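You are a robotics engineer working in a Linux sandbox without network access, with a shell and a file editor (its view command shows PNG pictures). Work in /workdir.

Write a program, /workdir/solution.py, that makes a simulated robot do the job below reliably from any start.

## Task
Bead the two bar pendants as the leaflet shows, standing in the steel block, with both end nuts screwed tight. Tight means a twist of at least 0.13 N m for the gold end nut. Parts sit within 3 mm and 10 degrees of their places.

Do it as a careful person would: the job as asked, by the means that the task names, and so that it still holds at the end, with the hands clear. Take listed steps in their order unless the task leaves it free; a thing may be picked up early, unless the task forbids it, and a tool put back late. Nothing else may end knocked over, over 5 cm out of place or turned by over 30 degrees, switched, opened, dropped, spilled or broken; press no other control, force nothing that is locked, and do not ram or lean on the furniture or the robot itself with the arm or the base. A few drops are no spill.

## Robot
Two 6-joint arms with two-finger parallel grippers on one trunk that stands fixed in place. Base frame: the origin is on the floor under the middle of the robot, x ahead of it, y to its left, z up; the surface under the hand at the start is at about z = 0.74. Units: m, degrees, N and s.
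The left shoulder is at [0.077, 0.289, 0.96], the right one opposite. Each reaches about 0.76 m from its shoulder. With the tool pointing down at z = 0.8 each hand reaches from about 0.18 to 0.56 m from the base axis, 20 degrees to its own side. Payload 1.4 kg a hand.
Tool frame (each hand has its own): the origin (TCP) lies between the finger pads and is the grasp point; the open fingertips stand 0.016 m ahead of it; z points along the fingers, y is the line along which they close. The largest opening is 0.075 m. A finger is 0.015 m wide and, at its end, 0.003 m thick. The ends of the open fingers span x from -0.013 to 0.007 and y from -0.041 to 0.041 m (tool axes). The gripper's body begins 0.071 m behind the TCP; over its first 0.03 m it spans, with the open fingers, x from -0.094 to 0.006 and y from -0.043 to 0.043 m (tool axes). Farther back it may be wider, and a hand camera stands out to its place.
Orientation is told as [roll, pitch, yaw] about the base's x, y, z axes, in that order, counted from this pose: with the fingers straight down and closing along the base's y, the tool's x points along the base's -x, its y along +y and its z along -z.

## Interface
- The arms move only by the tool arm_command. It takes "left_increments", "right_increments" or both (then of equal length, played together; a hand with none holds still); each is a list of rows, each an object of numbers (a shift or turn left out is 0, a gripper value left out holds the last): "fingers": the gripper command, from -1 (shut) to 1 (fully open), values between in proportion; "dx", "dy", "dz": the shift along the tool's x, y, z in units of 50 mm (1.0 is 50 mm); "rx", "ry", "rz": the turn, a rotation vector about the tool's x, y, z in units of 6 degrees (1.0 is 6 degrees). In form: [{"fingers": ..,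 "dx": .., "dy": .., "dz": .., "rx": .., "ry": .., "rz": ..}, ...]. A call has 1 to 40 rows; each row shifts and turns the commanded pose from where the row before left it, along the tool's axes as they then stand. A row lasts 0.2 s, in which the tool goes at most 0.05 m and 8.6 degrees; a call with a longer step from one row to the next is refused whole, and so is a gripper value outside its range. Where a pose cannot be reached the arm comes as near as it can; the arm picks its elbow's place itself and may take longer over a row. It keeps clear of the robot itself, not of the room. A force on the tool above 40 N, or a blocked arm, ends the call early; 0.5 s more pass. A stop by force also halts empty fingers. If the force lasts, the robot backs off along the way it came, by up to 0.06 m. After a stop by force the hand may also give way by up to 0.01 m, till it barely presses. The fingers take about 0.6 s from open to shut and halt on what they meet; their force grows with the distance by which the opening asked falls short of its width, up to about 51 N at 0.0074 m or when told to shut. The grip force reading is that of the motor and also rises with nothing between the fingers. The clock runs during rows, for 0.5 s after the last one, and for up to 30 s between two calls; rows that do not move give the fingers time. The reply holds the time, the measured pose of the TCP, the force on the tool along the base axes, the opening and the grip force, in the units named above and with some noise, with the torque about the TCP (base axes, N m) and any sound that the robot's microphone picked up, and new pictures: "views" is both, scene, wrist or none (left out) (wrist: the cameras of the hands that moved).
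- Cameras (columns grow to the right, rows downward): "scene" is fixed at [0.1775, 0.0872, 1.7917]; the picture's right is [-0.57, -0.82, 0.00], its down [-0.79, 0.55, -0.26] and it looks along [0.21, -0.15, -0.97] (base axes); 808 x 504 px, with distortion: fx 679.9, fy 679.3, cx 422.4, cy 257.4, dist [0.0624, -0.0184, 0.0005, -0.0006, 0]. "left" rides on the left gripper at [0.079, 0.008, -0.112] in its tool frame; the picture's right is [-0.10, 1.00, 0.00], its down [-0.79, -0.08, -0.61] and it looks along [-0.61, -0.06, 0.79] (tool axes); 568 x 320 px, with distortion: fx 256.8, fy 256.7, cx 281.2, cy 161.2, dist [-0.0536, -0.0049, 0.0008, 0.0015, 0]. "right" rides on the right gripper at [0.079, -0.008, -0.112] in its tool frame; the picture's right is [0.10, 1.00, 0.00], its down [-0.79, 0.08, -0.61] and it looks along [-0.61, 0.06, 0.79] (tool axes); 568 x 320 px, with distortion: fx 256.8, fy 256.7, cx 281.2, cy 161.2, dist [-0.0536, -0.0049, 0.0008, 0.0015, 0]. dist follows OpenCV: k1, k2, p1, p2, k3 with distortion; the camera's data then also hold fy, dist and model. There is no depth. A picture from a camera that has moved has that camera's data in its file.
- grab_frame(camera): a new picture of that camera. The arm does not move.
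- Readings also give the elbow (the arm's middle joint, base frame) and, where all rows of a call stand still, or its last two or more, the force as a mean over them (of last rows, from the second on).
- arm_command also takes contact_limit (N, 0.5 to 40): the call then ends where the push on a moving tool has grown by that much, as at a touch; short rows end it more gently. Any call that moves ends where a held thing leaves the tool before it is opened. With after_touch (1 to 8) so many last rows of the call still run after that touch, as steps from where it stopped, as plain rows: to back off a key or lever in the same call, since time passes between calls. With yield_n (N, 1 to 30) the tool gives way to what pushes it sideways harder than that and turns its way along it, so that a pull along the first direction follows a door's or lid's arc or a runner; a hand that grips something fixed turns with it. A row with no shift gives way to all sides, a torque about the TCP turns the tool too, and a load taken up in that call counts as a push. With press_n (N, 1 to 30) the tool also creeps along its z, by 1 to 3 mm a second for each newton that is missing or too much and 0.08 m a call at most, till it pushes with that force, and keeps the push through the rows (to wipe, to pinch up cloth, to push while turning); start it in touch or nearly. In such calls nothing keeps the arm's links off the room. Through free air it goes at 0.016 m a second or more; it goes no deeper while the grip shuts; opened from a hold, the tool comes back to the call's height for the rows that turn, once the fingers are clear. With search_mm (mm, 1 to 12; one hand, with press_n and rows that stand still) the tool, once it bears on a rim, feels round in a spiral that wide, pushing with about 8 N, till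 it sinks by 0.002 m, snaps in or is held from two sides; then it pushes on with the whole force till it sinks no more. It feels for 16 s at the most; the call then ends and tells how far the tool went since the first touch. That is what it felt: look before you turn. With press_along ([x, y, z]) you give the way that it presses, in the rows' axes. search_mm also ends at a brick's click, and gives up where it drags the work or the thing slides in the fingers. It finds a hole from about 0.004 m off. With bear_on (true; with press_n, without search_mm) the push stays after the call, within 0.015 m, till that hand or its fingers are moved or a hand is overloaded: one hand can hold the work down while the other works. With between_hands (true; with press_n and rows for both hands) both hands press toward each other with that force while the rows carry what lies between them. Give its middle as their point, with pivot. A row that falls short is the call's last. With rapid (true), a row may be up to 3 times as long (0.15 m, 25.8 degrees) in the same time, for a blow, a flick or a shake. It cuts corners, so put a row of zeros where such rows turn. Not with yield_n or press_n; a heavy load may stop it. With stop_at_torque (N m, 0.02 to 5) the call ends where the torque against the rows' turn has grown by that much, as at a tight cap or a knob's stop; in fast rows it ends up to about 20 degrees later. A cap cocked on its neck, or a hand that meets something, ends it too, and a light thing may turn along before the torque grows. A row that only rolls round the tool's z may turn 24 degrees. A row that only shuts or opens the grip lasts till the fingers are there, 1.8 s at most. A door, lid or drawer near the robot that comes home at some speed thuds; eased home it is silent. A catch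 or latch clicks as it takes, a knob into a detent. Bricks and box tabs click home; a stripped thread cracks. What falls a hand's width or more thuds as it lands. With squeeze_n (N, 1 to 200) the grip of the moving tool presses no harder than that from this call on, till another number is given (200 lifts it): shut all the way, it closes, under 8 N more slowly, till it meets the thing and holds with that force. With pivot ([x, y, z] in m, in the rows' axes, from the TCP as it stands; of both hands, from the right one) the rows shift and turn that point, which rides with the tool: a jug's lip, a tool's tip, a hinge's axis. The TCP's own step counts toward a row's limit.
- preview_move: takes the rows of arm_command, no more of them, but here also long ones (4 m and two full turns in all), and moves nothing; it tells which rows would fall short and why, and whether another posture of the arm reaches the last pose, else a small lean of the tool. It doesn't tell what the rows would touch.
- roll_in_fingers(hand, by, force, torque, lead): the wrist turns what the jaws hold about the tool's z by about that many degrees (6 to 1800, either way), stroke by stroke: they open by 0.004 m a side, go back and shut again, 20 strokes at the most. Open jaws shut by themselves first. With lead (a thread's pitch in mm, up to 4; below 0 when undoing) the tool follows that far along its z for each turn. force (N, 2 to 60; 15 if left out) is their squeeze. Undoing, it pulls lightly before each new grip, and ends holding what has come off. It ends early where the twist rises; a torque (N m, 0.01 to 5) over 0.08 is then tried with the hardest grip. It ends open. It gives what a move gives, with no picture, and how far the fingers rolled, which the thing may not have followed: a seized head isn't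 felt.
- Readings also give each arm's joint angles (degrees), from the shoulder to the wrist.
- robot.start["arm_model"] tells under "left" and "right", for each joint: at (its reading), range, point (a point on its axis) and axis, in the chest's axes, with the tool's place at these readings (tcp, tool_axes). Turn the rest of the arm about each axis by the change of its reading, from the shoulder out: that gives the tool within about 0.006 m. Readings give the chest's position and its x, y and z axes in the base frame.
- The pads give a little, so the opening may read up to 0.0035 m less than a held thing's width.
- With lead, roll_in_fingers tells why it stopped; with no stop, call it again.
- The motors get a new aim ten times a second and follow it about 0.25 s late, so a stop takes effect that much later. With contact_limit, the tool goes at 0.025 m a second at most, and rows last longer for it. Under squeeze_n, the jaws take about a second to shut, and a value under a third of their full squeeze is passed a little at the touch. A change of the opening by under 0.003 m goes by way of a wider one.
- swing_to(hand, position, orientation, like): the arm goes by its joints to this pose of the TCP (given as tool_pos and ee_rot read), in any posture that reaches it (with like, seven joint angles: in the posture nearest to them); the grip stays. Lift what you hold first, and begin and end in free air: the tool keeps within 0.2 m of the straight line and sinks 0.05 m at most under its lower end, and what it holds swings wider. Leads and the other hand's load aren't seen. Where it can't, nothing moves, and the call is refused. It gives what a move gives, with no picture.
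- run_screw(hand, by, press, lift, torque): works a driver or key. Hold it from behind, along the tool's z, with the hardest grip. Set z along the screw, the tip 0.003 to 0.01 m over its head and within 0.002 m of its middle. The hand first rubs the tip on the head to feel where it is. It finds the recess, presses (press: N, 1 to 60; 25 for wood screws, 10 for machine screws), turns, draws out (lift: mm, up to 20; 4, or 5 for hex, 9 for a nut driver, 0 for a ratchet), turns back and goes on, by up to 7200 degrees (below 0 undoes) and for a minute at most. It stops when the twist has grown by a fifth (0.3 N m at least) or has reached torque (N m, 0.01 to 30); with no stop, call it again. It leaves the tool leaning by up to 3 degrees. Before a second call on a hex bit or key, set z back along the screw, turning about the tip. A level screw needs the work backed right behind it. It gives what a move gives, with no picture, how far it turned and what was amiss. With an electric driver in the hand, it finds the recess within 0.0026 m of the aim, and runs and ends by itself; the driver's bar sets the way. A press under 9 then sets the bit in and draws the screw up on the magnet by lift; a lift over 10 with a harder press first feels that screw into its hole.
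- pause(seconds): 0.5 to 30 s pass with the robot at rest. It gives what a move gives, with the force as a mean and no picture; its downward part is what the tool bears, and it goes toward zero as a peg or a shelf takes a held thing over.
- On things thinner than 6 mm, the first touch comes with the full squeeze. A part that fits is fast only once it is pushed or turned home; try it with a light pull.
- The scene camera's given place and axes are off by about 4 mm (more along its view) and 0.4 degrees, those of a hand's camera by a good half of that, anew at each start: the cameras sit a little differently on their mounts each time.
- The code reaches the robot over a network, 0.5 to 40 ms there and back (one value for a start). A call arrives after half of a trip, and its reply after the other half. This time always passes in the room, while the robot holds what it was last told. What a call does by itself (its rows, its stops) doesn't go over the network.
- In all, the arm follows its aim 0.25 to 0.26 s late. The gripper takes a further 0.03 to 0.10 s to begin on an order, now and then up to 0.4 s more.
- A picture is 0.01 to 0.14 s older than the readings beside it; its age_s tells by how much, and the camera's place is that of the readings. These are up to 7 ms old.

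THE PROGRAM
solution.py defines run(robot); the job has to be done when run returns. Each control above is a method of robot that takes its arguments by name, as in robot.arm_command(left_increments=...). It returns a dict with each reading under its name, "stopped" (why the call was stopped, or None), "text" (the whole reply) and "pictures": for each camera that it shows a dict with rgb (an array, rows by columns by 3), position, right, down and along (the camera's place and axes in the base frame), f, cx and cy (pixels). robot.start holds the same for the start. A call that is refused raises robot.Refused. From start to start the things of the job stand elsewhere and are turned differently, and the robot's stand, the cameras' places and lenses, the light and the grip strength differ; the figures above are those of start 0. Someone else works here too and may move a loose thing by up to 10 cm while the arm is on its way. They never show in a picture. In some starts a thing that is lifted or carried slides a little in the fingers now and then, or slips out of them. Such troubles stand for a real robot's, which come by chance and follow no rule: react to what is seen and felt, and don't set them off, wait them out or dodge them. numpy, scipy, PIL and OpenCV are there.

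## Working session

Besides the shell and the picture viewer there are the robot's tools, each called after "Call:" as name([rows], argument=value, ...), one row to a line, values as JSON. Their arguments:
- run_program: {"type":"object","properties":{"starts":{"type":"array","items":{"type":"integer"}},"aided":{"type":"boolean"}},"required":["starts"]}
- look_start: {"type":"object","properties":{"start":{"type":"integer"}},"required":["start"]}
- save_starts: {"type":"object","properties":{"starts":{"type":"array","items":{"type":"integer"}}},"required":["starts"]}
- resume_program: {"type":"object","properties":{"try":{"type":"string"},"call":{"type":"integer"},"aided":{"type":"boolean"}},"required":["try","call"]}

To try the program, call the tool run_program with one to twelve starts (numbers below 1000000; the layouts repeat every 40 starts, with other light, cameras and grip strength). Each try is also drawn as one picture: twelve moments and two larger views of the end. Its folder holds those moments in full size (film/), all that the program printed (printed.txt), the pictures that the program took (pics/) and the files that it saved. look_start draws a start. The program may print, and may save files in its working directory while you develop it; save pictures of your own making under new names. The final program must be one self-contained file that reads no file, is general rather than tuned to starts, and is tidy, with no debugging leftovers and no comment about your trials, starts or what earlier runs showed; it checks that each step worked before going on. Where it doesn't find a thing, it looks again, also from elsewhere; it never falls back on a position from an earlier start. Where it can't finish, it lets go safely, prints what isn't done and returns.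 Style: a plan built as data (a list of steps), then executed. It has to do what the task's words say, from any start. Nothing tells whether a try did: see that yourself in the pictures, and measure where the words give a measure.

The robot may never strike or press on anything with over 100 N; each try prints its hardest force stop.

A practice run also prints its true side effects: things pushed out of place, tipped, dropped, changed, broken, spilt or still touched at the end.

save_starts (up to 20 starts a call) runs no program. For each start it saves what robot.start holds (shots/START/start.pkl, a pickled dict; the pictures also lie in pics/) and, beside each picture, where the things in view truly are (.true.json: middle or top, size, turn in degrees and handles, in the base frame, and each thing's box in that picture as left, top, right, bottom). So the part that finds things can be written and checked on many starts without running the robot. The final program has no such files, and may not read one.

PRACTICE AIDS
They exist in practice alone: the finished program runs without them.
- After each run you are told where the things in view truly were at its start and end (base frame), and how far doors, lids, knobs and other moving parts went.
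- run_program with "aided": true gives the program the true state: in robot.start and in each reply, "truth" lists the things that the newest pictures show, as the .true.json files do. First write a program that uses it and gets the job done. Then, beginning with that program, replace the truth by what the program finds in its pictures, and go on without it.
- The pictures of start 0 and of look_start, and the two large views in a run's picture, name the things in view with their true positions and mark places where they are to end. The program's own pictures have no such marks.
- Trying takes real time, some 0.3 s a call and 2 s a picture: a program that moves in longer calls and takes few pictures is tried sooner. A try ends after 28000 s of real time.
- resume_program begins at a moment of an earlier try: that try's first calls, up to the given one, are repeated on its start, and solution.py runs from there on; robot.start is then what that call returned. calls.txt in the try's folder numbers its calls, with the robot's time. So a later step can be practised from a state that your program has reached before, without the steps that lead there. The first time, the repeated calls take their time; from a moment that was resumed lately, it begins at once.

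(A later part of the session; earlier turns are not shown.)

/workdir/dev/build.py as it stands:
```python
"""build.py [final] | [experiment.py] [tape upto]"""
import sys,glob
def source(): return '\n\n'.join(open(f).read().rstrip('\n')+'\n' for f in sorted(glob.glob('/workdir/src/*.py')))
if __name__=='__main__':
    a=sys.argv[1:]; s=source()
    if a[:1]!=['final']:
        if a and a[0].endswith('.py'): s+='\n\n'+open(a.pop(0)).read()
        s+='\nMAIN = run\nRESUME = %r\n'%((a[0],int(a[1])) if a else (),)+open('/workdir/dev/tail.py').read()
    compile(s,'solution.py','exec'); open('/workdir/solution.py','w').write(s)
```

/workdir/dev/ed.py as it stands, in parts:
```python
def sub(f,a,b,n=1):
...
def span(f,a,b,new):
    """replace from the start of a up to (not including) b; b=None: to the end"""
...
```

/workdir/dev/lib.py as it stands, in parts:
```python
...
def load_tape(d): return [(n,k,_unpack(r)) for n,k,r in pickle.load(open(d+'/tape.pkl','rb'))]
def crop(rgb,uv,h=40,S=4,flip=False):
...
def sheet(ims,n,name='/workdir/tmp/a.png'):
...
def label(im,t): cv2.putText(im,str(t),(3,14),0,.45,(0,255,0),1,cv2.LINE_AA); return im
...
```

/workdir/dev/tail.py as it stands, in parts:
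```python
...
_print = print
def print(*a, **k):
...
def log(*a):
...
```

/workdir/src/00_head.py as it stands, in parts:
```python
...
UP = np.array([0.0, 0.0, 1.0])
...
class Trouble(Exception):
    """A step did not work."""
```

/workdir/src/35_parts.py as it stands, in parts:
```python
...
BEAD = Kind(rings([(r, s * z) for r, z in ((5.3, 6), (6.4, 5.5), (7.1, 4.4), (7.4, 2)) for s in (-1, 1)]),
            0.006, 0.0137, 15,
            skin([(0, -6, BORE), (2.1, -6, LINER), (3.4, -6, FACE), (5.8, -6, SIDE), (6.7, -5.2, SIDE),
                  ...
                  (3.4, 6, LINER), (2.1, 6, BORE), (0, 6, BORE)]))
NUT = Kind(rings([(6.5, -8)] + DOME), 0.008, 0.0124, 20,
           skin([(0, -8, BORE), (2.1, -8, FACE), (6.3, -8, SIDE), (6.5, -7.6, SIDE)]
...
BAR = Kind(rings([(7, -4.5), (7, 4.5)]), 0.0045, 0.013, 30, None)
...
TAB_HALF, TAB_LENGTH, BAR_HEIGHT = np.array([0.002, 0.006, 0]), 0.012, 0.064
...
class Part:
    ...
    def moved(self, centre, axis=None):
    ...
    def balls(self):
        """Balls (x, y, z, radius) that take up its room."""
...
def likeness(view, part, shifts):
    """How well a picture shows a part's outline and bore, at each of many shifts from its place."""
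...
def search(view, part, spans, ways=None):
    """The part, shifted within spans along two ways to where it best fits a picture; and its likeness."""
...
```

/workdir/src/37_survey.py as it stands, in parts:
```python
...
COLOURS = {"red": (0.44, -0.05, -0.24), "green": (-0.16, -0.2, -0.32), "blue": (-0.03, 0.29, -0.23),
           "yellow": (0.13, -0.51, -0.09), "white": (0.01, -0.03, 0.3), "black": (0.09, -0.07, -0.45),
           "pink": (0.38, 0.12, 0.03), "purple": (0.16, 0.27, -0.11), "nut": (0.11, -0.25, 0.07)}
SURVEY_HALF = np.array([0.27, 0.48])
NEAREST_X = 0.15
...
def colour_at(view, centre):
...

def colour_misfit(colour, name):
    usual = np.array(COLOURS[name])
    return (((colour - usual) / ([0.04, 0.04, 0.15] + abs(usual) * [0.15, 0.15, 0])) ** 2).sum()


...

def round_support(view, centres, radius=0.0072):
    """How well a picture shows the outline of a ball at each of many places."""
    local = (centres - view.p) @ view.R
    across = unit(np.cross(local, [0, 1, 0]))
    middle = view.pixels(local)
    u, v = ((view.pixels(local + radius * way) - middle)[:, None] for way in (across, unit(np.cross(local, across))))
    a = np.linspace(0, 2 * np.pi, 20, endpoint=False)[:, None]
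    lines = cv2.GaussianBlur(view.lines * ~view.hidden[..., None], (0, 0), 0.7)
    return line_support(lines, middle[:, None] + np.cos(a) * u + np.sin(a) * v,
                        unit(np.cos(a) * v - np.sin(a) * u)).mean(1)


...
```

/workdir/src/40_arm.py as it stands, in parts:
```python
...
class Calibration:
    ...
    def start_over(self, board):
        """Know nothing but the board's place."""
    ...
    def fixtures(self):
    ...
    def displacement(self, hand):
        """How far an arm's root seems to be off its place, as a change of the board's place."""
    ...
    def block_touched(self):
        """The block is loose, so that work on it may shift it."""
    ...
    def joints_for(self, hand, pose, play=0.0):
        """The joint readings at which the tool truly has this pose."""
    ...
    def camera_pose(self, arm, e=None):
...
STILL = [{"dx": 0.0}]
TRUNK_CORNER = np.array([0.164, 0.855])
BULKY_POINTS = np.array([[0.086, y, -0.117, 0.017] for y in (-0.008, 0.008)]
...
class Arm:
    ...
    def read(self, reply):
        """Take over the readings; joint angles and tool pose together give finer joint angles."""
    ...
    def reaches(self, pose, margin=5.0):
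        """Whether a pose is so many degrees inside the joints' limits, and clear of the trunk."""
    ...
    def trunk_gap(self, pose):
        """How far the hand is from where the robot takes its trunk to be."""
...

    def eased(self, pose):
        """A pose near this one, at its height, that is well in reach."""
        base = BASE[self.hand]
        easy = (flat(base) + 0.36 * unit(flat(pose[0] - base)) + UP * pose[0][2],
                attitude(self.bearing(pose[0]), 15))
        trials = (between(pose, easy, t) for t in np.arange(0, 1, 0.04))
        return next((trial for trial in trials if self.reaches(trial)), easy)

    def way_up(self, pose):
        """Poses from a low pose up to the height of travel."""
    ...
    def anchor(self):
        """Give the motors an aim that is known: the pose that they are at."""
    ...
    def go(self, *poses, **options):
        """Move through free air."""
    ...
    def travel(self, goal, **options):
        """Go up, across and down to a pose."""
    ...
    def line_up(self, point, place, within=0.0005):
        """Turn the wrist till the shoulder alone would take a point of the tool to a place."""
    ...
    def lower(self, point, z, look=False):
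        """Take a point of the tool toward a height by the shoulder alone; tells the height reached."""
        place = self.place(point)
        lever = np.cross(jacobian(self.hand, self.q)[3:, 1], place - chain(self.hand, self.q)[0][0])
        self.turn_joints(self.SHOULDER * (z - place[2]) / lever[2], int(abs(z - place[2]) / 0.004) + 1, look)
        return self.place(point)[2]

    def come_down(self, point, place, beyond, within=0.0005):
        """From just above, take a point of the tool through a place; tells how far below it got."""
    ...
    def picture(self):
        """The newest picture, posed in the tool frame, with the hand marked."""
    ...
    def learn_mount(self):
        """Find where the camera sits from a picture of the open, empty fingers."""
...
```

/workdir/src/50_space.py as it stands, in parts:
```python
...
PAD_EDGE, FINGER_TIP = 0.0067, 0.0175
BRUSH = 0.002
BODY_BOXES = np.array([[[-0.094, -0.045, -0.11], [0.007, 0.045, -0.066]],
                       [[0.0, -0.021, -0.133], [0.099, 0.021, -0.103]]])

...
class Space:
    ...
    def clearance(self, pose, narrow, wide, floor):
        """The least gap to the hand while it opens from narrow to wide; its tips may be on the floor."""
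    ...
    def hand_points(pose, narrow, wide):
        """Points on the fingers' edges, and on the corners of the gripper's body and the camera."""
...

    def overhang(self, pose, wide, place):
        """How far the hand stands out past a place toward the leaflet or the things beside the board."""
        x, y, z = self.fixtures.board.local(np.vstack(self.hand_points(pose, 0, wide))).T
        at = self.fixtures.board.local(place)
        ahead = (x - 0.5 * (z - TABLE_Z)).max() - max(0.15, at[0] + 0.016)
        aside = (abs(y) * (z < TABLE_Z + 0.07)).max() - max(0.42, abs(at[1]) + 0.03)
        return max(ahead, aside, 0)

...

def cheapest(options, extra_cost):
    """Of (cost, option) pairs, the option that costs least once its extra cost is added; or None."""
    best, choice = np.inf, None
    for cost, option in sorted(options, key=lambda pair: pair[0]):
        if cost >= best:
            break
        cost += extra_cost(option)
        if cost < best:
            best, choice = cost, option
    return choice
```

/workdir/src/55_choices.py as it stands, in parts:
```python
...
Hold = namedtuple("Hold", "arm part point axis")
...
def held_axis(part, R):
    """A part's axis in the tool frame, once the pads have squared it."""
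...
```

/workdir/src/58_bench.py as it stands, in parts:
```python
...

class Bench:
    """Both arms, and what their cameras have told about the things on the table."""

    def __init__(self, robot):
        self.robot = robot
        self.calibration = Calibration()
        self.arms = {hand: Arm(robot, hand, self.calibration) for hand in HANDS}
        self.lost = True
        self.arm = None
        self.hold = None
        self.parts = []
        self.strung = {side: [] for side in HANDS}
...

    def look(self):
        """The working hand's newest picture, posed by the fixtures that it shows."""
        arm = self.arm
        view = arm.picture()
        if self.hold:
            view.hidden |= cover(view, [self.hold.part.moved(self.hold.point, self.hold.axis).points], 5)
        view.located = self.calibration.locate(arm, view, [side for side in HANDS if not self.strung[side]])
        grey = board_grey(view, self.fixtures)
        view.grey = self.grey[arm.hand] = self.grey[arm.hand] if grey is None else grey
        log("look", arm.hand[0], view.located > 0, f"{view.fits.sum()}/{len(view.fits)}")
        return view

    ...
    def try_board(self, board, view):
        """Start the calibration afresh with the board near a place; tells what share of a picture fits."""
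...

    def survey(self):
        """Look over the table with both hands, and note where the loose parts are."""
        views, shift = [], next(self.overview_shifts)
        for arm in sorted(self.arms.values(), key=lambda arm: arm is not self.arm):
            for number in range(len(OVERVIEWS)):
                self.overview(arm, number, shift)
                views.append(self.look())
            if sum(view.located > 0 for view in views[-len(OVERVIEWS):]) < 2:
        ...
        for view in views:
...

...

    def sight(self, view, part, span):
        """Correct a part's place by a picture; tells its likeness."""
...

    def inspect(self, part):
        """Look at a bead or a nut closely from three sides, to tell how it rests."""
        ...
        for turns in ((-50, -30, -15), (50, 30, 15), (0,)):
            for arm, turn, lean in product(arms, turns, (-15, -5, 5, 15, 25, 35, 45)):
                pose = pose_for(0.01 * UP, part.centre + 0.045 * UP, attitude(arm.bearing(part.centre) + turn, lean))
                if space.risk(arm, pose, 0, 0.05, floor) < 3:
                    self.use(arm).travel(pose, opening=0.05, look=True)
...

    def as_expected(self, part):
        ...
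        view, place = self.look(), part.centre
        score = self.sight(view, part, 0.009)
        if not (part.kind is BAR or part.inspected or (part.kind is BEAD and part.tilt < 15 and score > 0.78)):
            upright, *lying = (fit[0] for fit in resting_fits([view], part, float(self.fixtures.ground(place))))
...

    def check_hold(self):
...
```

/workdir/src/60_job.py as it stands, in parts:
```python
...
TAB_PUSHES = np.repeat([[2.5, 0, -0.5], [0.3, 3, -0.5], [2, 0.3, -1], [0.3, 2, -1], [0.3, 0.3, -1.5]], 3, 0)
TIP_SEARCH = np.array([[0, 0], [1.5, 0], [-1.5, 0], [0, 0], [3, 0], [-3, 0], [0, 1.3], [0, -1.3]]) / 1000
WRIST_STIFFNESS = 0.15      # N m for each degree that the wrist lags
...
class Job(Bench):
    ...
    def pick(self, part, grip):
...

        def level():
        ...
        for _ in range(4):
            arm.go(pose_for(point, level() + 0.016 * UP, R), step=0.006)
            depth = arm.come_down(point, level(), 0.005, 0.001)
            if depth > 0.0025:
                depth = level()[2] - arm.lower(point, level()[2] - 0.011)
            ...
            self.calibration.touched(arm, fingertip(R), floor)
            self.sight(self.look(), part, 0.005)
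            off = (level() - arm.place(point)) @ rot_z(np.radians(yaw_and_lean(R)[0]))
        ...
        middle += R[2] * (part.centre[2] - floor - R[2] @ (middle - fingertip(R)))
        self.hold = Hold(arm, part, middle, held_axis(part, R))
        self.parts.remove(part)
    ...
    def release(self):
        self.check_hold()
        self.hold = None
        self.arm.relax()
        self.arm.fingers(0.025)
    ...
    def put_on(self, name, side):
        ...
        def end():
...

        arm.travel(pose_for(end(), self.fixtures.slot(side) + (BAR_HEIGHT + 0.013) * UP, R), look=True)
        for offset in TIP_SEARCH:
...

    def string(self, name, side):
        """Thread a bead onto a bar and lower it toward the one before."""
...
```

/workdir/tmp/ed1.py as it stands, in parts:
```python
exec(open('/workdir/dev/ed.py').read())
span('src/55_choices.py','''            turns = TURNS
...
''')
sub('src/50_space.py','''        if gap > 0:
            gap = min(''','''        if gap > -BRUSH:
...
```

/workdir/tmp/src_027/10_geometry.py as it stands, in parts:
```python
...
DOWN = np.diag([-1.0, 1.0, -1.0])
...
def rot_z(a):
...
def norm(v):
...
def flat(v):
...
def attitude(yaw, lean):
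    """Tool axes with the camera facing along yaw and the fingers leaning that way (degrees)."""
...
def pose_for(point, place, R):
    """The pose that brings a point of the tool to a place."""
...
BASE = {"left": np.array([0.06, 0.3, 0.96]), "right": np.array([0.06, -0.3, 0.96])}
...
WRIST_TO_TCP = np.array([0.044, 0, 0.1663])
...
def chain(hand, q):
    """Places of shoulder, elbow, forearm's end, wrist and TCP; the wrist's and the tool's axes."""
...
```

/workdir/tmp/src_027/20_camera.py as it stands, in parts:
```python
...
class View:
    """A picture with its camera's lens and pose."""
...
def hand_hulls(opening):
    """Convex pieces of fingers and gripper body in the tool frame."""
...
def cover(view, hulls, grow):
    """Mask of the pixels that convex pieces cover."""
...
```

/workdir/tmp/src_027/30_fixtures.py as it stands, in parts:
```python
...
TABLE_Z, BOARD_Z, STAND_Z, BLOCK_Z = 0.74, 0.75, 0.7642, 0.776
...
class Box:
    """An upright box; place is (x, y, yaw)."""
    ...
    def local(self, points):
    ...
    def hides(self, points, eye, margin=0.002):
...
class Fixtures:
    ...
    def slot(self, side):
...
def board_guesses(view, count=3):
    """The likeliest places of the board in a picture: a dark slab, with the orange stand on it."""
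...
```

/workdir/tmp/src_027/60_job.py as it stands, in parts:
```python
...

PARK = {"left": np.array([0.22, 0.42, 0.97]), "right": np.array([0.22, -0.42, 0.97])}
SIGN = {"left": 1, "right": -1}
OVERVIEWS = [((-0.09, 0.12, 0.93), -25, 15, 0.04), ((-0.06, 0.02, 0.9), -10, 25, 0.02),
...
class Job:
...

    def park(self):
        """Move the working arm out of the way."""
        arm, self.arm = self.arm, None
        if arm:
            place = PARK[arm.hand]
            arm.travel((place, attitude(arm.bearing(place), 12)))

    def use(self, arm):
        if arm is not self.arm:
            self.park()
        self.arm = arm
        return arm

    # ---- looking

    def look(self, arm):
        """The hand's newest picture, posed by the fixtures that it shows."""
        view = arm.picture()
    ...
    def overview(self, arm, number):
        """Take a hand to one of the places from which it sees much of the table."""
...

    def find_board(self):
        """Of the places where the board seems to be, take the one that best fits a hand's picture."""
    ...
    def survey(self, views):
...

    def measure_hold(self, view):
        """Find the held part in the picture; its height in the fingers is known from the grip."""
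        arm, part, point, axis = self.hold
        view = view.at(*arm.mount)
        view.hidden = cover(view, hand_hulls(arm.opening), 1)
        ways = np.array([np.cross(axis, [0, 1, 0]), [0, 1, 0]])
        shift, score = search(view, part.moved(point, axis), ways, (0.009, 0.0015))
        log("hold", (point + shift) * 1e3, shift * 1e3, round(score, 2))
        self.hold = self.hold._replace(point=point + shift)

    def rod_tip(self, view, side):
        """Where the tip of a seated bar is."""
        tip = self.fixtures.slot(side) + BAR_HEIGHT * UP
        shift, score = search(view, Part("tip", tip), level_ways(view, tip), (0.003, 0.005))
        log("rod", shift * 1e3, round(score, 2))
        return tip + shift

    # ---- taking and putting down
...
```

View /workdir/tmp/a.png

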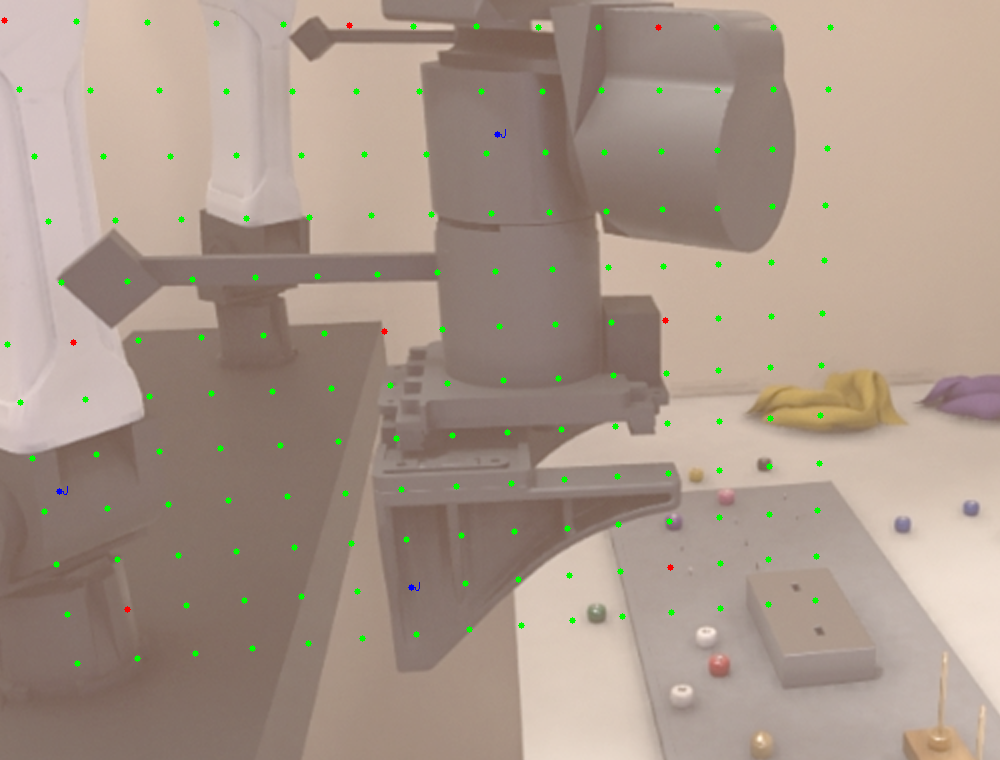

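```bash
cd /workdir; pkill -f dev/holds.py; for s in 125:76:100 133:77:90 157:312:321; do IFS=: read n a b <<< "$s"; awk -v a=$a -v b=$b '$1>=a && $1<=b' runs/028_start$n/log.txt | grep -E "line up|down|over" | cut -c1-120; echo; done | head -70
```

```text
76 173     down [-0.73  1.06 -2.07] [ 0.07  1.2  -0.5   0.35 -0.08  0.01]
77 174   over [-0.63  0.9   7.37]
77 174     line up [-3.76 -0.9 ] [ 0.14 -1.11 -0.14 -0.08 -0.03 -0.07]
78 176     line up [ 0.33 -0.25] [ 0.   -0.06 -0.36  0.04 -0.39  0.  ]
79 176     line up [ 0.08 -0.28] [-0.06  0.78  0.04 -0.11  0.01  0.02]
80 178     down [ 0.54 -0.03 -1.27] [-0.03  1.3  -0.15  0.27 -0.01 -0.03]
81 179   over [ 3.18 -0.    6.76]
81 179     line up [ 3.18 -0.09] [-0.06 -1.37  0.08 -0.26  0.11  0.02]
82 180     line up [-2.09 -0.18] [ 0.01 -0.15  0.28 -0.39 -0.05 -0.02]
83 181     line up [-1.41 -0.29] [ 0.02  0.01  0.05 -0.77 -0.05 -0.01]
84 182     line up [-1.54 -0.48] [-0.11  0.67  0.02 -0.05  0.1   0.01]
85 183     line up [ 0.92 -0.11] [ 0.08  0.02  0.   -0.13 -0.39 -0.04]
86 184     line up [-0.73 -0.16] [-0.03  0.06 -0.2   0.36 -0.    0.01]
87 185     line up [ 0.78 -0.14] [ 0.01 -0.03 -0.04 -0.13  0.    0.  ]
88 186     line up [-1.14 -0.16] [-0.02  0.05 -0.    0.06  0.01  0.06]
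90 188     down [-0.22  0.81 -2.8 ] [ 0.01  0.94 -0.1   0.2  -0.1  -0.01]
91 190   over [ 3.27 -0.15  4.81]
91 190     line up [2.17 0.07] [-0.04 -1.51 -0.05 -0.05  0.08 -0.03]
92 191     line up [-1.49 -0.12] [-0.05 -0.06  0.1  -0.1  -0.03  0.02]
93 192     line up [-2.27 -0.04] [ 0.08  0.57 -0.   -0.18  0.01  0.01]
94 192     line up [-1.52 -0.15] [ 0.05 -0.01  0.06 -0.59 -0.07 -0.02]
95 194     line up [ 0.45 -0.07] [ 0.05  0.03 -0.02 -0.45  0.01 -0.03]
96 195     down [ 0.35 -1.3  -0.26] [ 0.09  1.16 -0.09  0.27  0.01  0.05]
97 196   over [-1.37 -0.08  9.94]
97 196     line up [-6.55 -0.04] [-0.05 -0.84 -0.25  0.16  0.   -0.02]
98 197     line up [ 0.56 -0.16] [ 0.06 -0.03  0.15 -0.37 -0.12 -0.02]
99 198     line up [ 0.4  -0.05] [-0.22  1.09 -0.47  0.37  0.11  0.06]
100 200     down [ 1.86 -1.34 -0.8 ] [ 0.11  1.26  0.56 -0.02 -0.11 -0.05]

77 165     down [-0.57 -0.48 -2.67] [ 0.01  1.   -0.14  0.08 -0.17 -0.06]
78 167   over [1.63 0.49 7.92]
78 167     line up [-1.91 -0.4 ] [-0.04 -1.31  0.09 -0.11  0.1   0.02]
79 168     line up [-1.63 -0.64] [ 0.11  0.8  -0.05  0.18 -0.1   0.  ]
80 169     line up [-0.48 -0.31] [-0.08  0.02  0.05 -0.49 -0.37  0.04]
81 170     line up [-0.47 -0.35] [ 0.06  0.    0.01 -0.6  -0.48 -0.03]
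82 171     line up [1.1  0.12] [ 0.07 -0.02 -0.01 -0.33 -0.49 -0.03]
83 172     line up [-0.81  0.02] [-0.01  0.02  0.02  0.01 -0.04  0.05]
85 174     down [-0.75 -0.25 -2.13] [ 0.08  1.05 -0.13  0.19 -0.1   0.06]
86 175   over [ 3.83  0.13 10.22]
86 175     line up [ 2.75 -0.09] [ 0.02 -1.02  0.1  -0.1  -0.   -0.06]
87 177     line up [ 1.35 -0.08] [-0.06 -0.05 -0.04  0.61 -0.01 -0.02]
88 178     line up [ 1.06 -0.09] [ 0.01  1.02 -0.08  0.    0.01  0.04]
89 178     line up [-0.26  0.01] [-0.06  0.1  -0.01  0.29  0.03 -0.01]
90 180     down [-2.   -0.89 -4.26] [-0.12  0.8  -0.16 -0.01  0.02  0.01]

312 826     down [-0.68 -0.15 -2.47] [ 0.    1.   -0.09  0.15  0.07 -0.02]
313 828   over [ 1.02 -0.49  6.96]
313 828     line up [-2.08  0.35] [-0.08 -1.28  0.13 -0.22  0.03  0.01]
314 829     line up [-0.65 -0.01] [-0.05 -0.1  -0.02 -0.38 -0.02 -0.02]
315 830     line up [-0.64 -0.09] [-0.01  0.77 -0.11  0.09 -0.    0.  ]
316 831     line up [ 0.27 -0.1 ] [ 0.09  0.02  0.06 -0.32 -0.05  0.01]
317 832     down [-0.06  0.23 -2.67] [ 0.    1.08 -0.32  0.36  0.02 -0.01]
318 834   over [ 1.91 -0.51  8.15]
318 834     line up [1.59 0.34] [-0.01 -1.09 -0.14 -0.03  0.02  0.02]
319 835     line up [1.4  0.48] [ 0.12  0.75  0.01 -0.05  0.01 -0.01]
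320 836     line up [-0.16  0.32] [-0.09  0.11 -0.04  0.36  0.44 -0.01]
321 837     down [-1.46  1.05 -5.32] [ 0.07  0.63 -0.14  0.06  0.02 -0.05]
```

```bash
cd /workdir; grep -n -E " (grip|hold|put down|inspected|resting|sighted) " runs/028_start157/log.txt | tail -32 | cut -c1-140; ls runs/028*/holds.pkl | wc -l
```

```text
594:493 1222 grip nut [ 405.76 -430.79  748.  ] right [-60.  21.] [ 1.    0.   10.93] True
596:494 1229 sighted nut [0.58 2.34 0.  ] 0.43 [ 406.34 -428.45  748.  ]
598:494 1229 resting 1.5 2.24
602:497 1245 sighted nut [-0.03 -0.12  0.  ] 0.4 [ 406.31 -428.57  748.  ]
604:497 1245 inspected nut 3 1.89 2.37 129 [-0.   -0.78 -0.63]
605:497 1245 grip nut [ 404.7  -431.18  747.44] right [-90.   6.] [ 0.29  0.   10.64] False
607:498 1260 sighted nut [0. 0. 0.] 0.79 [ 404.7  -431.18  747.44]
617:505 1267 sighted nut [-0.12 -0.01  0.  ] 0.72 [ 404.58 -431.19  747.44]
622:507 1270 hold [-0.58  0.14 10.81] [-1.12  0.12  0.13] 0.4
623:507 1270 put down [ 368.26 -267.79  759.52] [ 6. 45.] 91
625:508 1278 hold [ 0.14  0.14 10.11] [ 0.72  0.   -0.7 ] 0.36
626:511 1282 grip nut [ 362.11 -266.53  756.49] right [  6. -22.] [-1.05  0.   12.5 ] False
628:512 1296 sighted nut [ 1.04 -0.3   0.  ] 0.72 [ 363.15 -266.83  756.49]
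630:512 1296 resting 2.38 2.36
634:515 1312 sighted nut [-0.15  0.09  0.  ] 0.75 [ 363.   -266.74  756.49]
636:515 1312 inspected nut 3 2.33 2.53 90 [1. 0. 0.]
637:515 1312 grip nut [ 362.89 -266.88  756.5 ] right [ -0. -22.] [-1.05  0.   12.49] False
639:516 1327 sighted nut [ 0.18 -0.35  0.  ] 0.67 [ 363.07 -267.24  756.5 ]
647:521 1334 sighted nut [0.2  0.29 0.  ] 0.68 [ 363.27 -266.94  756.5 ]
652:523 1338 hold [-2.46 -0.12 11.94] [-0.69 -0.12 -0.3 ] 0.44
653:523 1338 put down [ 368.26 -211.79  760.05] [16. 45.] 22
655:524 1344 hold [2.71 0.88 6.86] [ 5.16  1.   -5.09] 0.34
656:527 1347 grip nut [ 356.45 -212.33  758.  ] right [15. 21.] [ 1.    0.   10.93] True
658:528 1351 sighted nut [3.49 1.81 0.  ] 0.8 [ 359.94 -210.52  758.  ]
660:528 1351 resting 2.1 2.06
664:531 1366 sighted nut [-0.24 -0.09  0.  ] 0.78 [ 359.7  -210.61  758.  ]
666:531 1366 inspected nut 3 2.24 1.77 0 [0. 0. 1.]
667:531 1366 grip nut [ 359.56 -210.7   758.  ] right [15. 21.] [ 1.    0.   10.93] True
669:532 1373 sighted nut [0.53 0.17 0.  ] 0.8 [ 360.09 -210.53  758.  ]
678:538 1379 sighted nut [-0.24  0.05  0.  ] 0.72 [ 359.85 -210.48  758.  ]
683:540 1383 hold [ 0.06  0.25 11.23] [-0.47  0.25  0.17] 0.53
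685:541 1386 hold [ 0.17  0.25 11.18] [ 0.12  0.   -0.04] 0.46
10
```

```bash
cd /workdir; python3 - <<'E'
exec(open('/workdir/dev/lib.py').read())
T=load_tape('/workdir/runs/028_start157'); ims=[]
for i in (507,508,523,524,540,541):
    r=T[i][2]; ims.append(label(crop(r['pictures']['right']['rgb'],(280,135),30,4,True),i))
    t=min([x for x in r['truth'] if 'nut' in x['name']],key=lambda x:norm(np.array(x['centre'])-r['right_tool_pos']))
    R=Rotation.from_euler('xyz',r['right_ee_rot'],degrees=True).as_matrix()@DOWN
    _print(i,((np.array(t['centre'])-r['right_tool_pos'])@R*1e3).round(),t['tilt'],r['right_ee_rot'],r['right_opening'])
sheet(ims,6)
E
```

```text
507 [ 5. -1. 10.] 129 [0.9, -8.4, -90.3] 0.0124
508 [ 5. -3. 16.] 91 [1.1, -46.6, 3.9] 0.0124
523 [-3. -2.  8.] 91 [-1.6, 21.5, 0.4] 0.0124
524 [ 5. -6. 17.] 23 [1.0, -46.9, 14.0] 0.0124
540 [ 5. -5. 13.] 0 [-0.7, -22.4, 14.9] 0.0123
541 [ 6. -7. 12.] 1 [0.0, -23.3, 26.3] 0.0123
```

View /workdir/tmp/a.png

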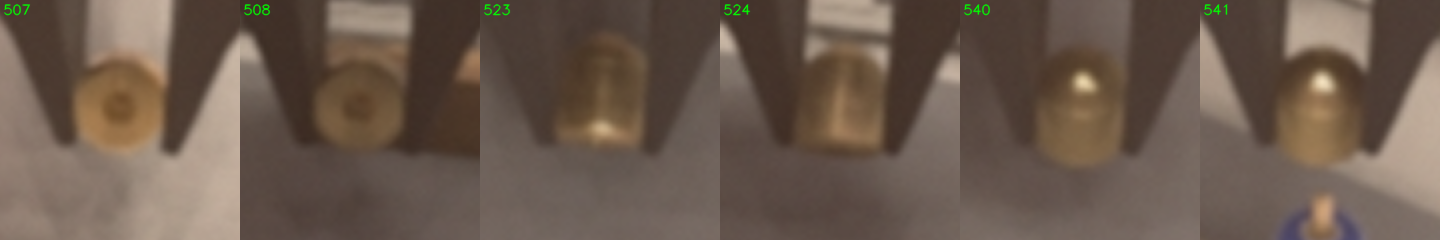

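```bash
cd /workdir; cp -r src tmp/src_028; python3 - <<'E'
exec(open('/workdir/dev/ed.py').read())
# colour
span('src/37_survey.py','def colour_misfit','def round_support','''def colour_misfit(colour, name, shade=0.0):
    usual = np.array(COLOURS[name])
    miss = colour - usual - shade * (SHADOW - usual)
    return ((miss / ([0.04, 0.04, 0.15] + abs(usual) * [0.15, 0.15, 0])) ** 2).sum()


def has_colour(view, part):
    """Whether a part shows in its own colour, as far as the hand's shadow lets one tell."""
    colour = colour_at(view, part.centre)
    misfit = min(colour_misfit(colour, part.name, shade) for shade in np.linspace(0, 0.65, 14))
    log("colour", part.name, colour, round(misfit, 1))
    return misfit < 14


''')
sub('src/37_survey.py','SURVEY_HALF =','SHADOW = np.array([0.12, -0.06, -0.9])\nSURVEY_HALF =')
# room for the wrist, the wall, the line of sight
sub('src/40_arm.py','''    def eased(self, pose):''','''    def wrist_bulk(self, pose):
        """The middles of balls that take up the room of the wrist and its motor."""
        axes = chain(self.hand, self.calibration.joints_for(self.hand, pose))[1]
        return pose[0] - pose[1] @ WRIST_TO_TCP + np.outer([0, 0.04, 0.075], axes[:, 0])

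    def sees_fingertips(self, pose):
        """Whether the camera's view of the fingertips is clear of the trunk."""
        p = pose[0] - self.calibration.displacement(self.hand)
        return not TRUNK.hides(p - 0.014 * UP, p + pose[1] @ self.mount[0], 0.006)

    def eased(self, pose):''')
sub('src/40_arm.py','TRUNK_CORNER = np.array([0.164, 0.855])','TRUNK = Box([0, 0, 0], np.array([0.156, 0.6]), TABLE_Z, 0.848)\nTRUNK_CORNER = np.array([0.164, 0.855])')
sub('src/50_space.py','BRUSH = 0.002','BRUSH = 0.002\nWRIST_RADIUS = 0.042\nWALL_Y = 0.64')
span('src/50_space.py','    def overhang','def cheapest','''    def overhang(self, pose, wide, wrist):
        """How far hand and wrist stand out toward the leaflet, the things beside the board or a wall."""
        x, y, z = self.fixtures.board.local(np.vstack([*self.hand_points(pose, 0, wide), wrist])).T
        at = self.fixtures.board.local(pose[0])
        ahead = (x - 0.5 * (z - TABLE_Z)).max() - max(0.15, at[0] + 0.016)
        aside = (abs(y) * (z < TABLE_Z + 0.07)).max() - max(0.42, abs(at[1]) + 0.03)
        return max(ahead, aside, 3 * (abs(y).max() + WRIST_RADIUS - WALL_Y), 0)

    def risk(self, arm, pose, narrow, wide, floor):
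        """A cost for coming down to a pose: none with room to spare, infinite if it can't be done."""
        if not (arm.reaches(pose) and arm.reaches((pose[0] + 0.012 * UP, pose[1])) and arm.sees_fingertips(pose)):
            return np.inf
        wrist = arm.wrist_bulk(pose)
        gap = (norm(self.balls[:, :3] - wrist[:, None]) - self.balls[:, 3]).min() - WRIST_RADIUS
        gap = min(gap, self.clearance(pose, narrow, wide, floor))
        if gap > -BRUSH:
            gap = min(gap, *(self.clearance(step, wide, wide, floor) for step in arm.way_up(pose)[1:]))
        if gap <= -BRUSH:
            return np.inf
        return (8 * max(0, 1 - gap / 0.005) ** 2 + 10 * (gap < 0) + 2 * max(0, 1 - arm.trunk_gap(pose) / 0.02)
                + self.overhang(pose, wide, wrist) / 0.01)


''')
# parking and anchoring
sub('src/58_bench.py','PARK = {"left": np.array([0.22, 0.42, 0.97]), "right": np.array([0.22, -0.42, 0.97])}\n','')
span('src/58_bench.py','    def park(self):','    def look(self)','''    def park(self):
        """Move the working arm out of the way, to its side of the board."""
        if self.arm:
            side, base = SIGN[self.arm.hand], BASE[self.arm.hand]
            bearing = side * np.interp(side * self.calibration.board[1], (-0.15, -0.03), (3, 36))
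            place = base + rot_z(np.radians(bearing)) @ [0.205, 0, 0.01]
            self.arm.travel((place, attitude(bearing, 12)))
        self.arm = None

    def use(self, arm):
        if arm is not self.arm:
            self.park()
            arm.anchor()
        self.arm = arm
        return arm

''')
span('src/58_bench.py','    def find_board(self):','    def survey(self)','''    def find_board(self, guesses):
        """Of the places where the board seems to be, take the one that best fits a hand's picture."""
        for number, arm in product((0, 1), self.arms.values()):
            self.calibration.start_over(guesses[0])
            self.overview(arm, number)
            view = arm.picture()
            trials = guesses + board_guesses(view.at(*self.calibration.camera_pose(arm)), 2)
            shares = [self.try_board(board, view) for board in trials]
            log("board", np.array(trials).ravel(), np.array(shares))
            if max(shares) > 0:
                self.try_board(next(b for b, s in zip(trials, shares) if s > max(shares) - 0.03), view)
                log("board at", self.calibration.board * [1000, 1000, 57.3])
                return
        raise Trouble("the board was not found")

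    def get_bearings(self):
        """Clear the way, find the board and survey the table, learning the arms' errors meanwhile."""
        guesses = board_guesses(View(self.robot.start["pictures"]["scene"]))
        self.calibration.start_over(guesses[0])
        for arm in self.arms.values():
            if arm.aim is None:
                arm.learn_mount()
                self.use(arm)
        self.find_board(guesses)
        self.lost = False
        self.survey()

''')
span('src/58_bench.py','    def sight(self','    def inspect','''    def sight(self, view, part, span, by_colour=True):
        """Correct a part's place by a picture; tells its likeness."""
        seen, score = search(view, part, (span, span))
        log("sighted", part.name, (seen.centre - part.centre) * 1e3, round(score, 2), seen.centre * 1e3)
        if score < 0.28 or (by_colour and part.kind is not BAR and not has_colour(view, seen)):
            raise Trouble(f"the {part.name} part is not where it was seen")
        part.centre = seen.centre
        return score

''')
sub('src/58_bench.py','''            for arm, turn, lean in product(arms, turns, (-15, -5, 5, 15, 25, 35, 45)):
                pose = pose_for(0.01 * UP, part.centre + 0.045 * UP, attitude(arm.bearing(part.centre) + turn, lean))
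''','''            for height, arm, turn, lean in product((0.045, 0.085), arms, turns, (-15, -5, 5, 15, 25, 35, 45)):
                R = attitude(arm.bearing(part.centre) + turn, lean)
                pose = pose_for(0.01 * UP, part.centre + height * UP, R)
''')
sub('src/58_bench.py','score = self.sight(view, part, 0.009)\n        if not','score = self.sight(view, part, 0.009 if part.tilt < 15 else 0.014)\n        if not')
span('src/58_bench.py','    def measure_hold','    def rod_tip','''    def measure_hold(self, view):
        """Find the held part in a picture: it is off along the surface that it stood on, or has slid down."""
        self.check_hold()
        arm, part, point, axis = self.hold
        view = view.at(*arm.mount)
        view.hidden = cover(view, hand_hulls(arm.opening), 1)
        up, across = arm.pose[1][2], np.array([0, 1, 0])
        (seen, score), (sunk, sunk_score) = (
            search(view, part.moved(point, axis), (0.006, 0.0015), np.array([way, across]))
            for way in (np.cross(self.up_at_grip, across), up))
        if (point - sunk.centre) @ up > LEAST_SLIDE and sunk_score > score - 0.04:
            log("SLID", (point - sunk.centre) @ up * 1e3, round(sunk_score, 2))
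            seen = sunk
        log("hold", seen.centre * 1e3, (seen.centre - point) * 1e3, round(score, 2))
        self.hold = self.hold._replace(point=seen.centre)

''')
sub('src/58_bench.py','        self.hold = None\n        self.parts = []','        self.hold, self.up_at_grip = None, None\n        self.parts = []')
sub('src/58_bench.py','\n\n\nclass Bench','\nLEAST_SLIDE = 0.0008\n\n\nclass Bench')
# picking
sub('src/60_job.py','''            arm.go(pose_for(point, level() + 0.016 * UP, R), step=0.006)
            depth = arm.come_down(point, level(), 0.005, 0.001)
''','''            arm.go(*(pose_for(point, level() + z * UP, R) for z in (0.016, 0.004)), step=0.004)
            arm.line_up(point, level(), 0.0012)
            depth = level()[2] - arm.lower(point, level()[2] - 0.005)
''')
sub('src/60_job.py','self.sight(self.look(), part, 0.005)','self.sight(self.look(), part, 0.005, by_colour=False)')
sub('src/60_job.py','self.hold = Hold(arm, part, middle, held_axis(part, R))','self.hold, self.up_at_grip = Hold(arm, part, middle, held_axis(part, R)), R[2]')
span('src/60_job.py','        arm.travel(pose_for(end(), self.fixtures.slot(side) + (BAR_HEIGHT + 0.013)','    def string(','''        def over():
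            return pose_for(end(), self.fixtures.slot(side) + (BAR_HEIGHT + 0.014) * UP, R)

        enough = 0.0037 if name == "nut" else 0.0048
        arm.travel(over(), look=True)
        for offset in TIP_SEARCH:
            view = self.look()
            self.measure_hold(view)
            tip = self.rod_tip(view, side)
            if tip is None:
                tip = self.fixtures.slot(side) + BAR_HEIGHT * UP
            log("  over", (arm.place(end()) - tip) @ ahead * 1e3)
            self.calibration.block_touched()
            depth = arm.come_down(end(), tip + ahead[:, :2] @ offset, 0.006)
            if 0.0013 < depth < enough:
                depth = tip[2] - arm.lower(end(), tip[2] - 0.0085)
                log("    again", (arm.place(end()) - tip) @ ahead * 1e3, np.degrees(arm.lag))
            if depth > enough and norm(flat(arm.place(end()) - tip)) < 0.0045:
                return tip, R
            arm.go((arm.pose[0] + (depth + 0.004) * UP, arm.pose[1]), over(), step=0.005, look=True)
        raise Trouble(f"the {name} part did not go on")

''')
sub('src/60_job.py','TIP_SEARCH = np.array([[0, 0], [1.5, 0], [-1.5, 0], [0, 0], [3, 0], [-3, 0], [0, 1.3], [0, -1.3]]) / 1000','TIP_SEARCH = np.array([[0, 0], [-1.2, 0], [1.5, 0], [0, 0], [-2.7, 0], [0, 1.3], [0, -1.3], [2.5, 0]]) / 1000')
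sub('src/35_parts.py','0.006, 0.0137, 15,','0.006, 0.0137, 25,')
sub('src/35_parts.py','0.008, 0.0124, 20,','0.008, 0.0124, 25,')
sub('src/40_arm.py','int(abs(z - place[2]) / 0.004) + 1','int(abs(z - place[2]) / 0.003) + 1')
E
cat dev/plan.py; python3 - <<'E'
import pickle,numpy as np
L=pickle.load(open('/workdir/dev/layouts.pkl','rb')); P=[]
for l in L:
    b=[x for x in l if 'board' in x['name']][0]['centre']
    P+=[[x['centre'][0],x['centre'][0]-b[0],x['centre'][1]-b[1]] for x in l if x['name'].split()[-1] in('bead','nut')]
P=np.array(P); print(P.min(0),P.max(0))
E
```

```text
"""ideal-world run of the planner on layouts"""
exec(open('/workdir/dev/lib.py').read())
import time
LAY=pickle.load(open('/workdir/dev/layouts.pkl','rb'))
def tname(t):
    n=t['name']; return 'bar' if 'bar' in n else 'nut' if 'nut' in n else n.split()[0]
class RB:
    Refused=Exception
    start=pickle.load(open('/workdir/shots/0/start.pkl','rb'))
def world(i,az=None):
    L=LAY[i]; job=Job(RB); b=[t for t in L if 'board' in t['name']][0]
    job.calibration.start_over(np.array([b['centre'][0],b['centre'][1],0.]))
    F=job.fixtures
    job.parts=[Part("bar", place + BAR.half * UP) for place in F.board.point(STAND_ON_BOARD + BARS_IN_STAND)]
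    for t in L:
        if 'bead' in t['name'].split() or 'nut' in t['name']:
            c=np.array(t['centre']); tilt=t['tilt'] if 15<t['tilt']<165 else 0
            job.parts.append(Part(tname(t),c).resting(float(F.ground(c)),tilt,t['yaw'] if az is None else az))
    return job
def play(job,only=None):
    out=[]
    for skill,name,side in PLAN:
        if skill is Job.tighten:
            if only is None: a,p=job.stroke_for(side); out.append(f'T{a.hand[0]}{len(p)}/{yaw_and_lean(p[0][1])[1]:.0f}')
            continue
        try: part=job.find(name)
        except Trouble: out.append(name+'?'); job.strung[side].append(name); continue
        s=name[:2]+(str(round(part.tilt)) if part.tilt>15 else '')+':'
        if only and not only(part): job.parts.remove(part); job.strung[side].append(name); continue
        for k in range(7):
            ch=job.choices(side,part); g=ch.grip(part,job.arm)
            if g is None: s+='NOGRIP'; break
            job.arm=g.arm; h=Hold(g.arm,part,g.point,held_axis(part,g.R))
            y,l=yaw_and_lean(g.R); s+=f'{g.arm.hand[0]}{l:.0f}'+('e' if abs(h.axis[1])>.7 else '')
            if ch.over_slot(h,g.R) is not None: break
            _,place,R=ch.put_down(h); job.parts.remove(part)
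            part=part.moved(place,R@h.axis); s+=f'>{yaw_and_lean(R)[1]:.0f}'+(f'({part.tilt:.0f})' if part.tilt>1 else '')+','
            part=part.settled(BOARD_Z); job.parts.append(part)
        else: s+='LOOP'
        job.parts.remove(part); job.strung[side].append(name); out.append(s)
    return out
if __name__=='__main__':
    for i in [int(a) for a in sys.argv[1:]] or range(40):
        t=time.process_time(); o=play(world(i)); print(i,*[x for x in o if not x.endswith(('l21','r21')) or ',' in x],'%.0fs'%(time.process_time()-t))
[ 0.184 -0.166 -0.331] [0.707 0.232 0.398]
```

```bash
cd /workdir; (timeout 500 python3 dev/plan.py 16 2 14 > tmp/p1.txt 2>&1 &) ; timeout 500 python3 dev/plan.py 4 20 13 2>&1 | cut -c1-250; sleep 20; cut -c1-250 tmp/p1.txt
```

```text
4 wh:l-7>-7,l21 bl:l25 ye:r17 bl:r-7>-7,r21 nu:r28 Tr24/15 Tr24/15 39s
20 bl:l-15>-15,l21 ye:l-7>-7,l21 wh90:l42>-28(20),l21 Tl24/15 nu129:r6>42(93),r21>21(90),r-22>42(26),r21 Tr24/15 69s
13 bl:l45>45,r21 bl:l21>21,r21 ye:l21>21,r21 bl:l33>33,r21 Tr24/15 Tr24/15 86s
16 re:r-22>-22,r21 bl:r25 bl:r45>42(3),r21 ye:r17 bl:r-15>-15,l25 nu:r25 Tr24/15 nu90:r21e>12(90),r38>-28(24),r21 Tr24/15 47s
2 re:l-15>-15,l21 ye:l-7>-7,l21 wh:l25 bl:l-7>-7,l21 nu:l12 Tl24/15 Tr24/15 54s
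14 wh90:l-28>45(163),l21 bl:l-7>-7,l21 Tr24/15 Tr24/15 36s
```

```bash
cd /workdir; python3 dev/build.py; (nohup python3 dev/plan.py > tmp/plan_all.txt 2>&1 &)
```

```text
(no output)
```

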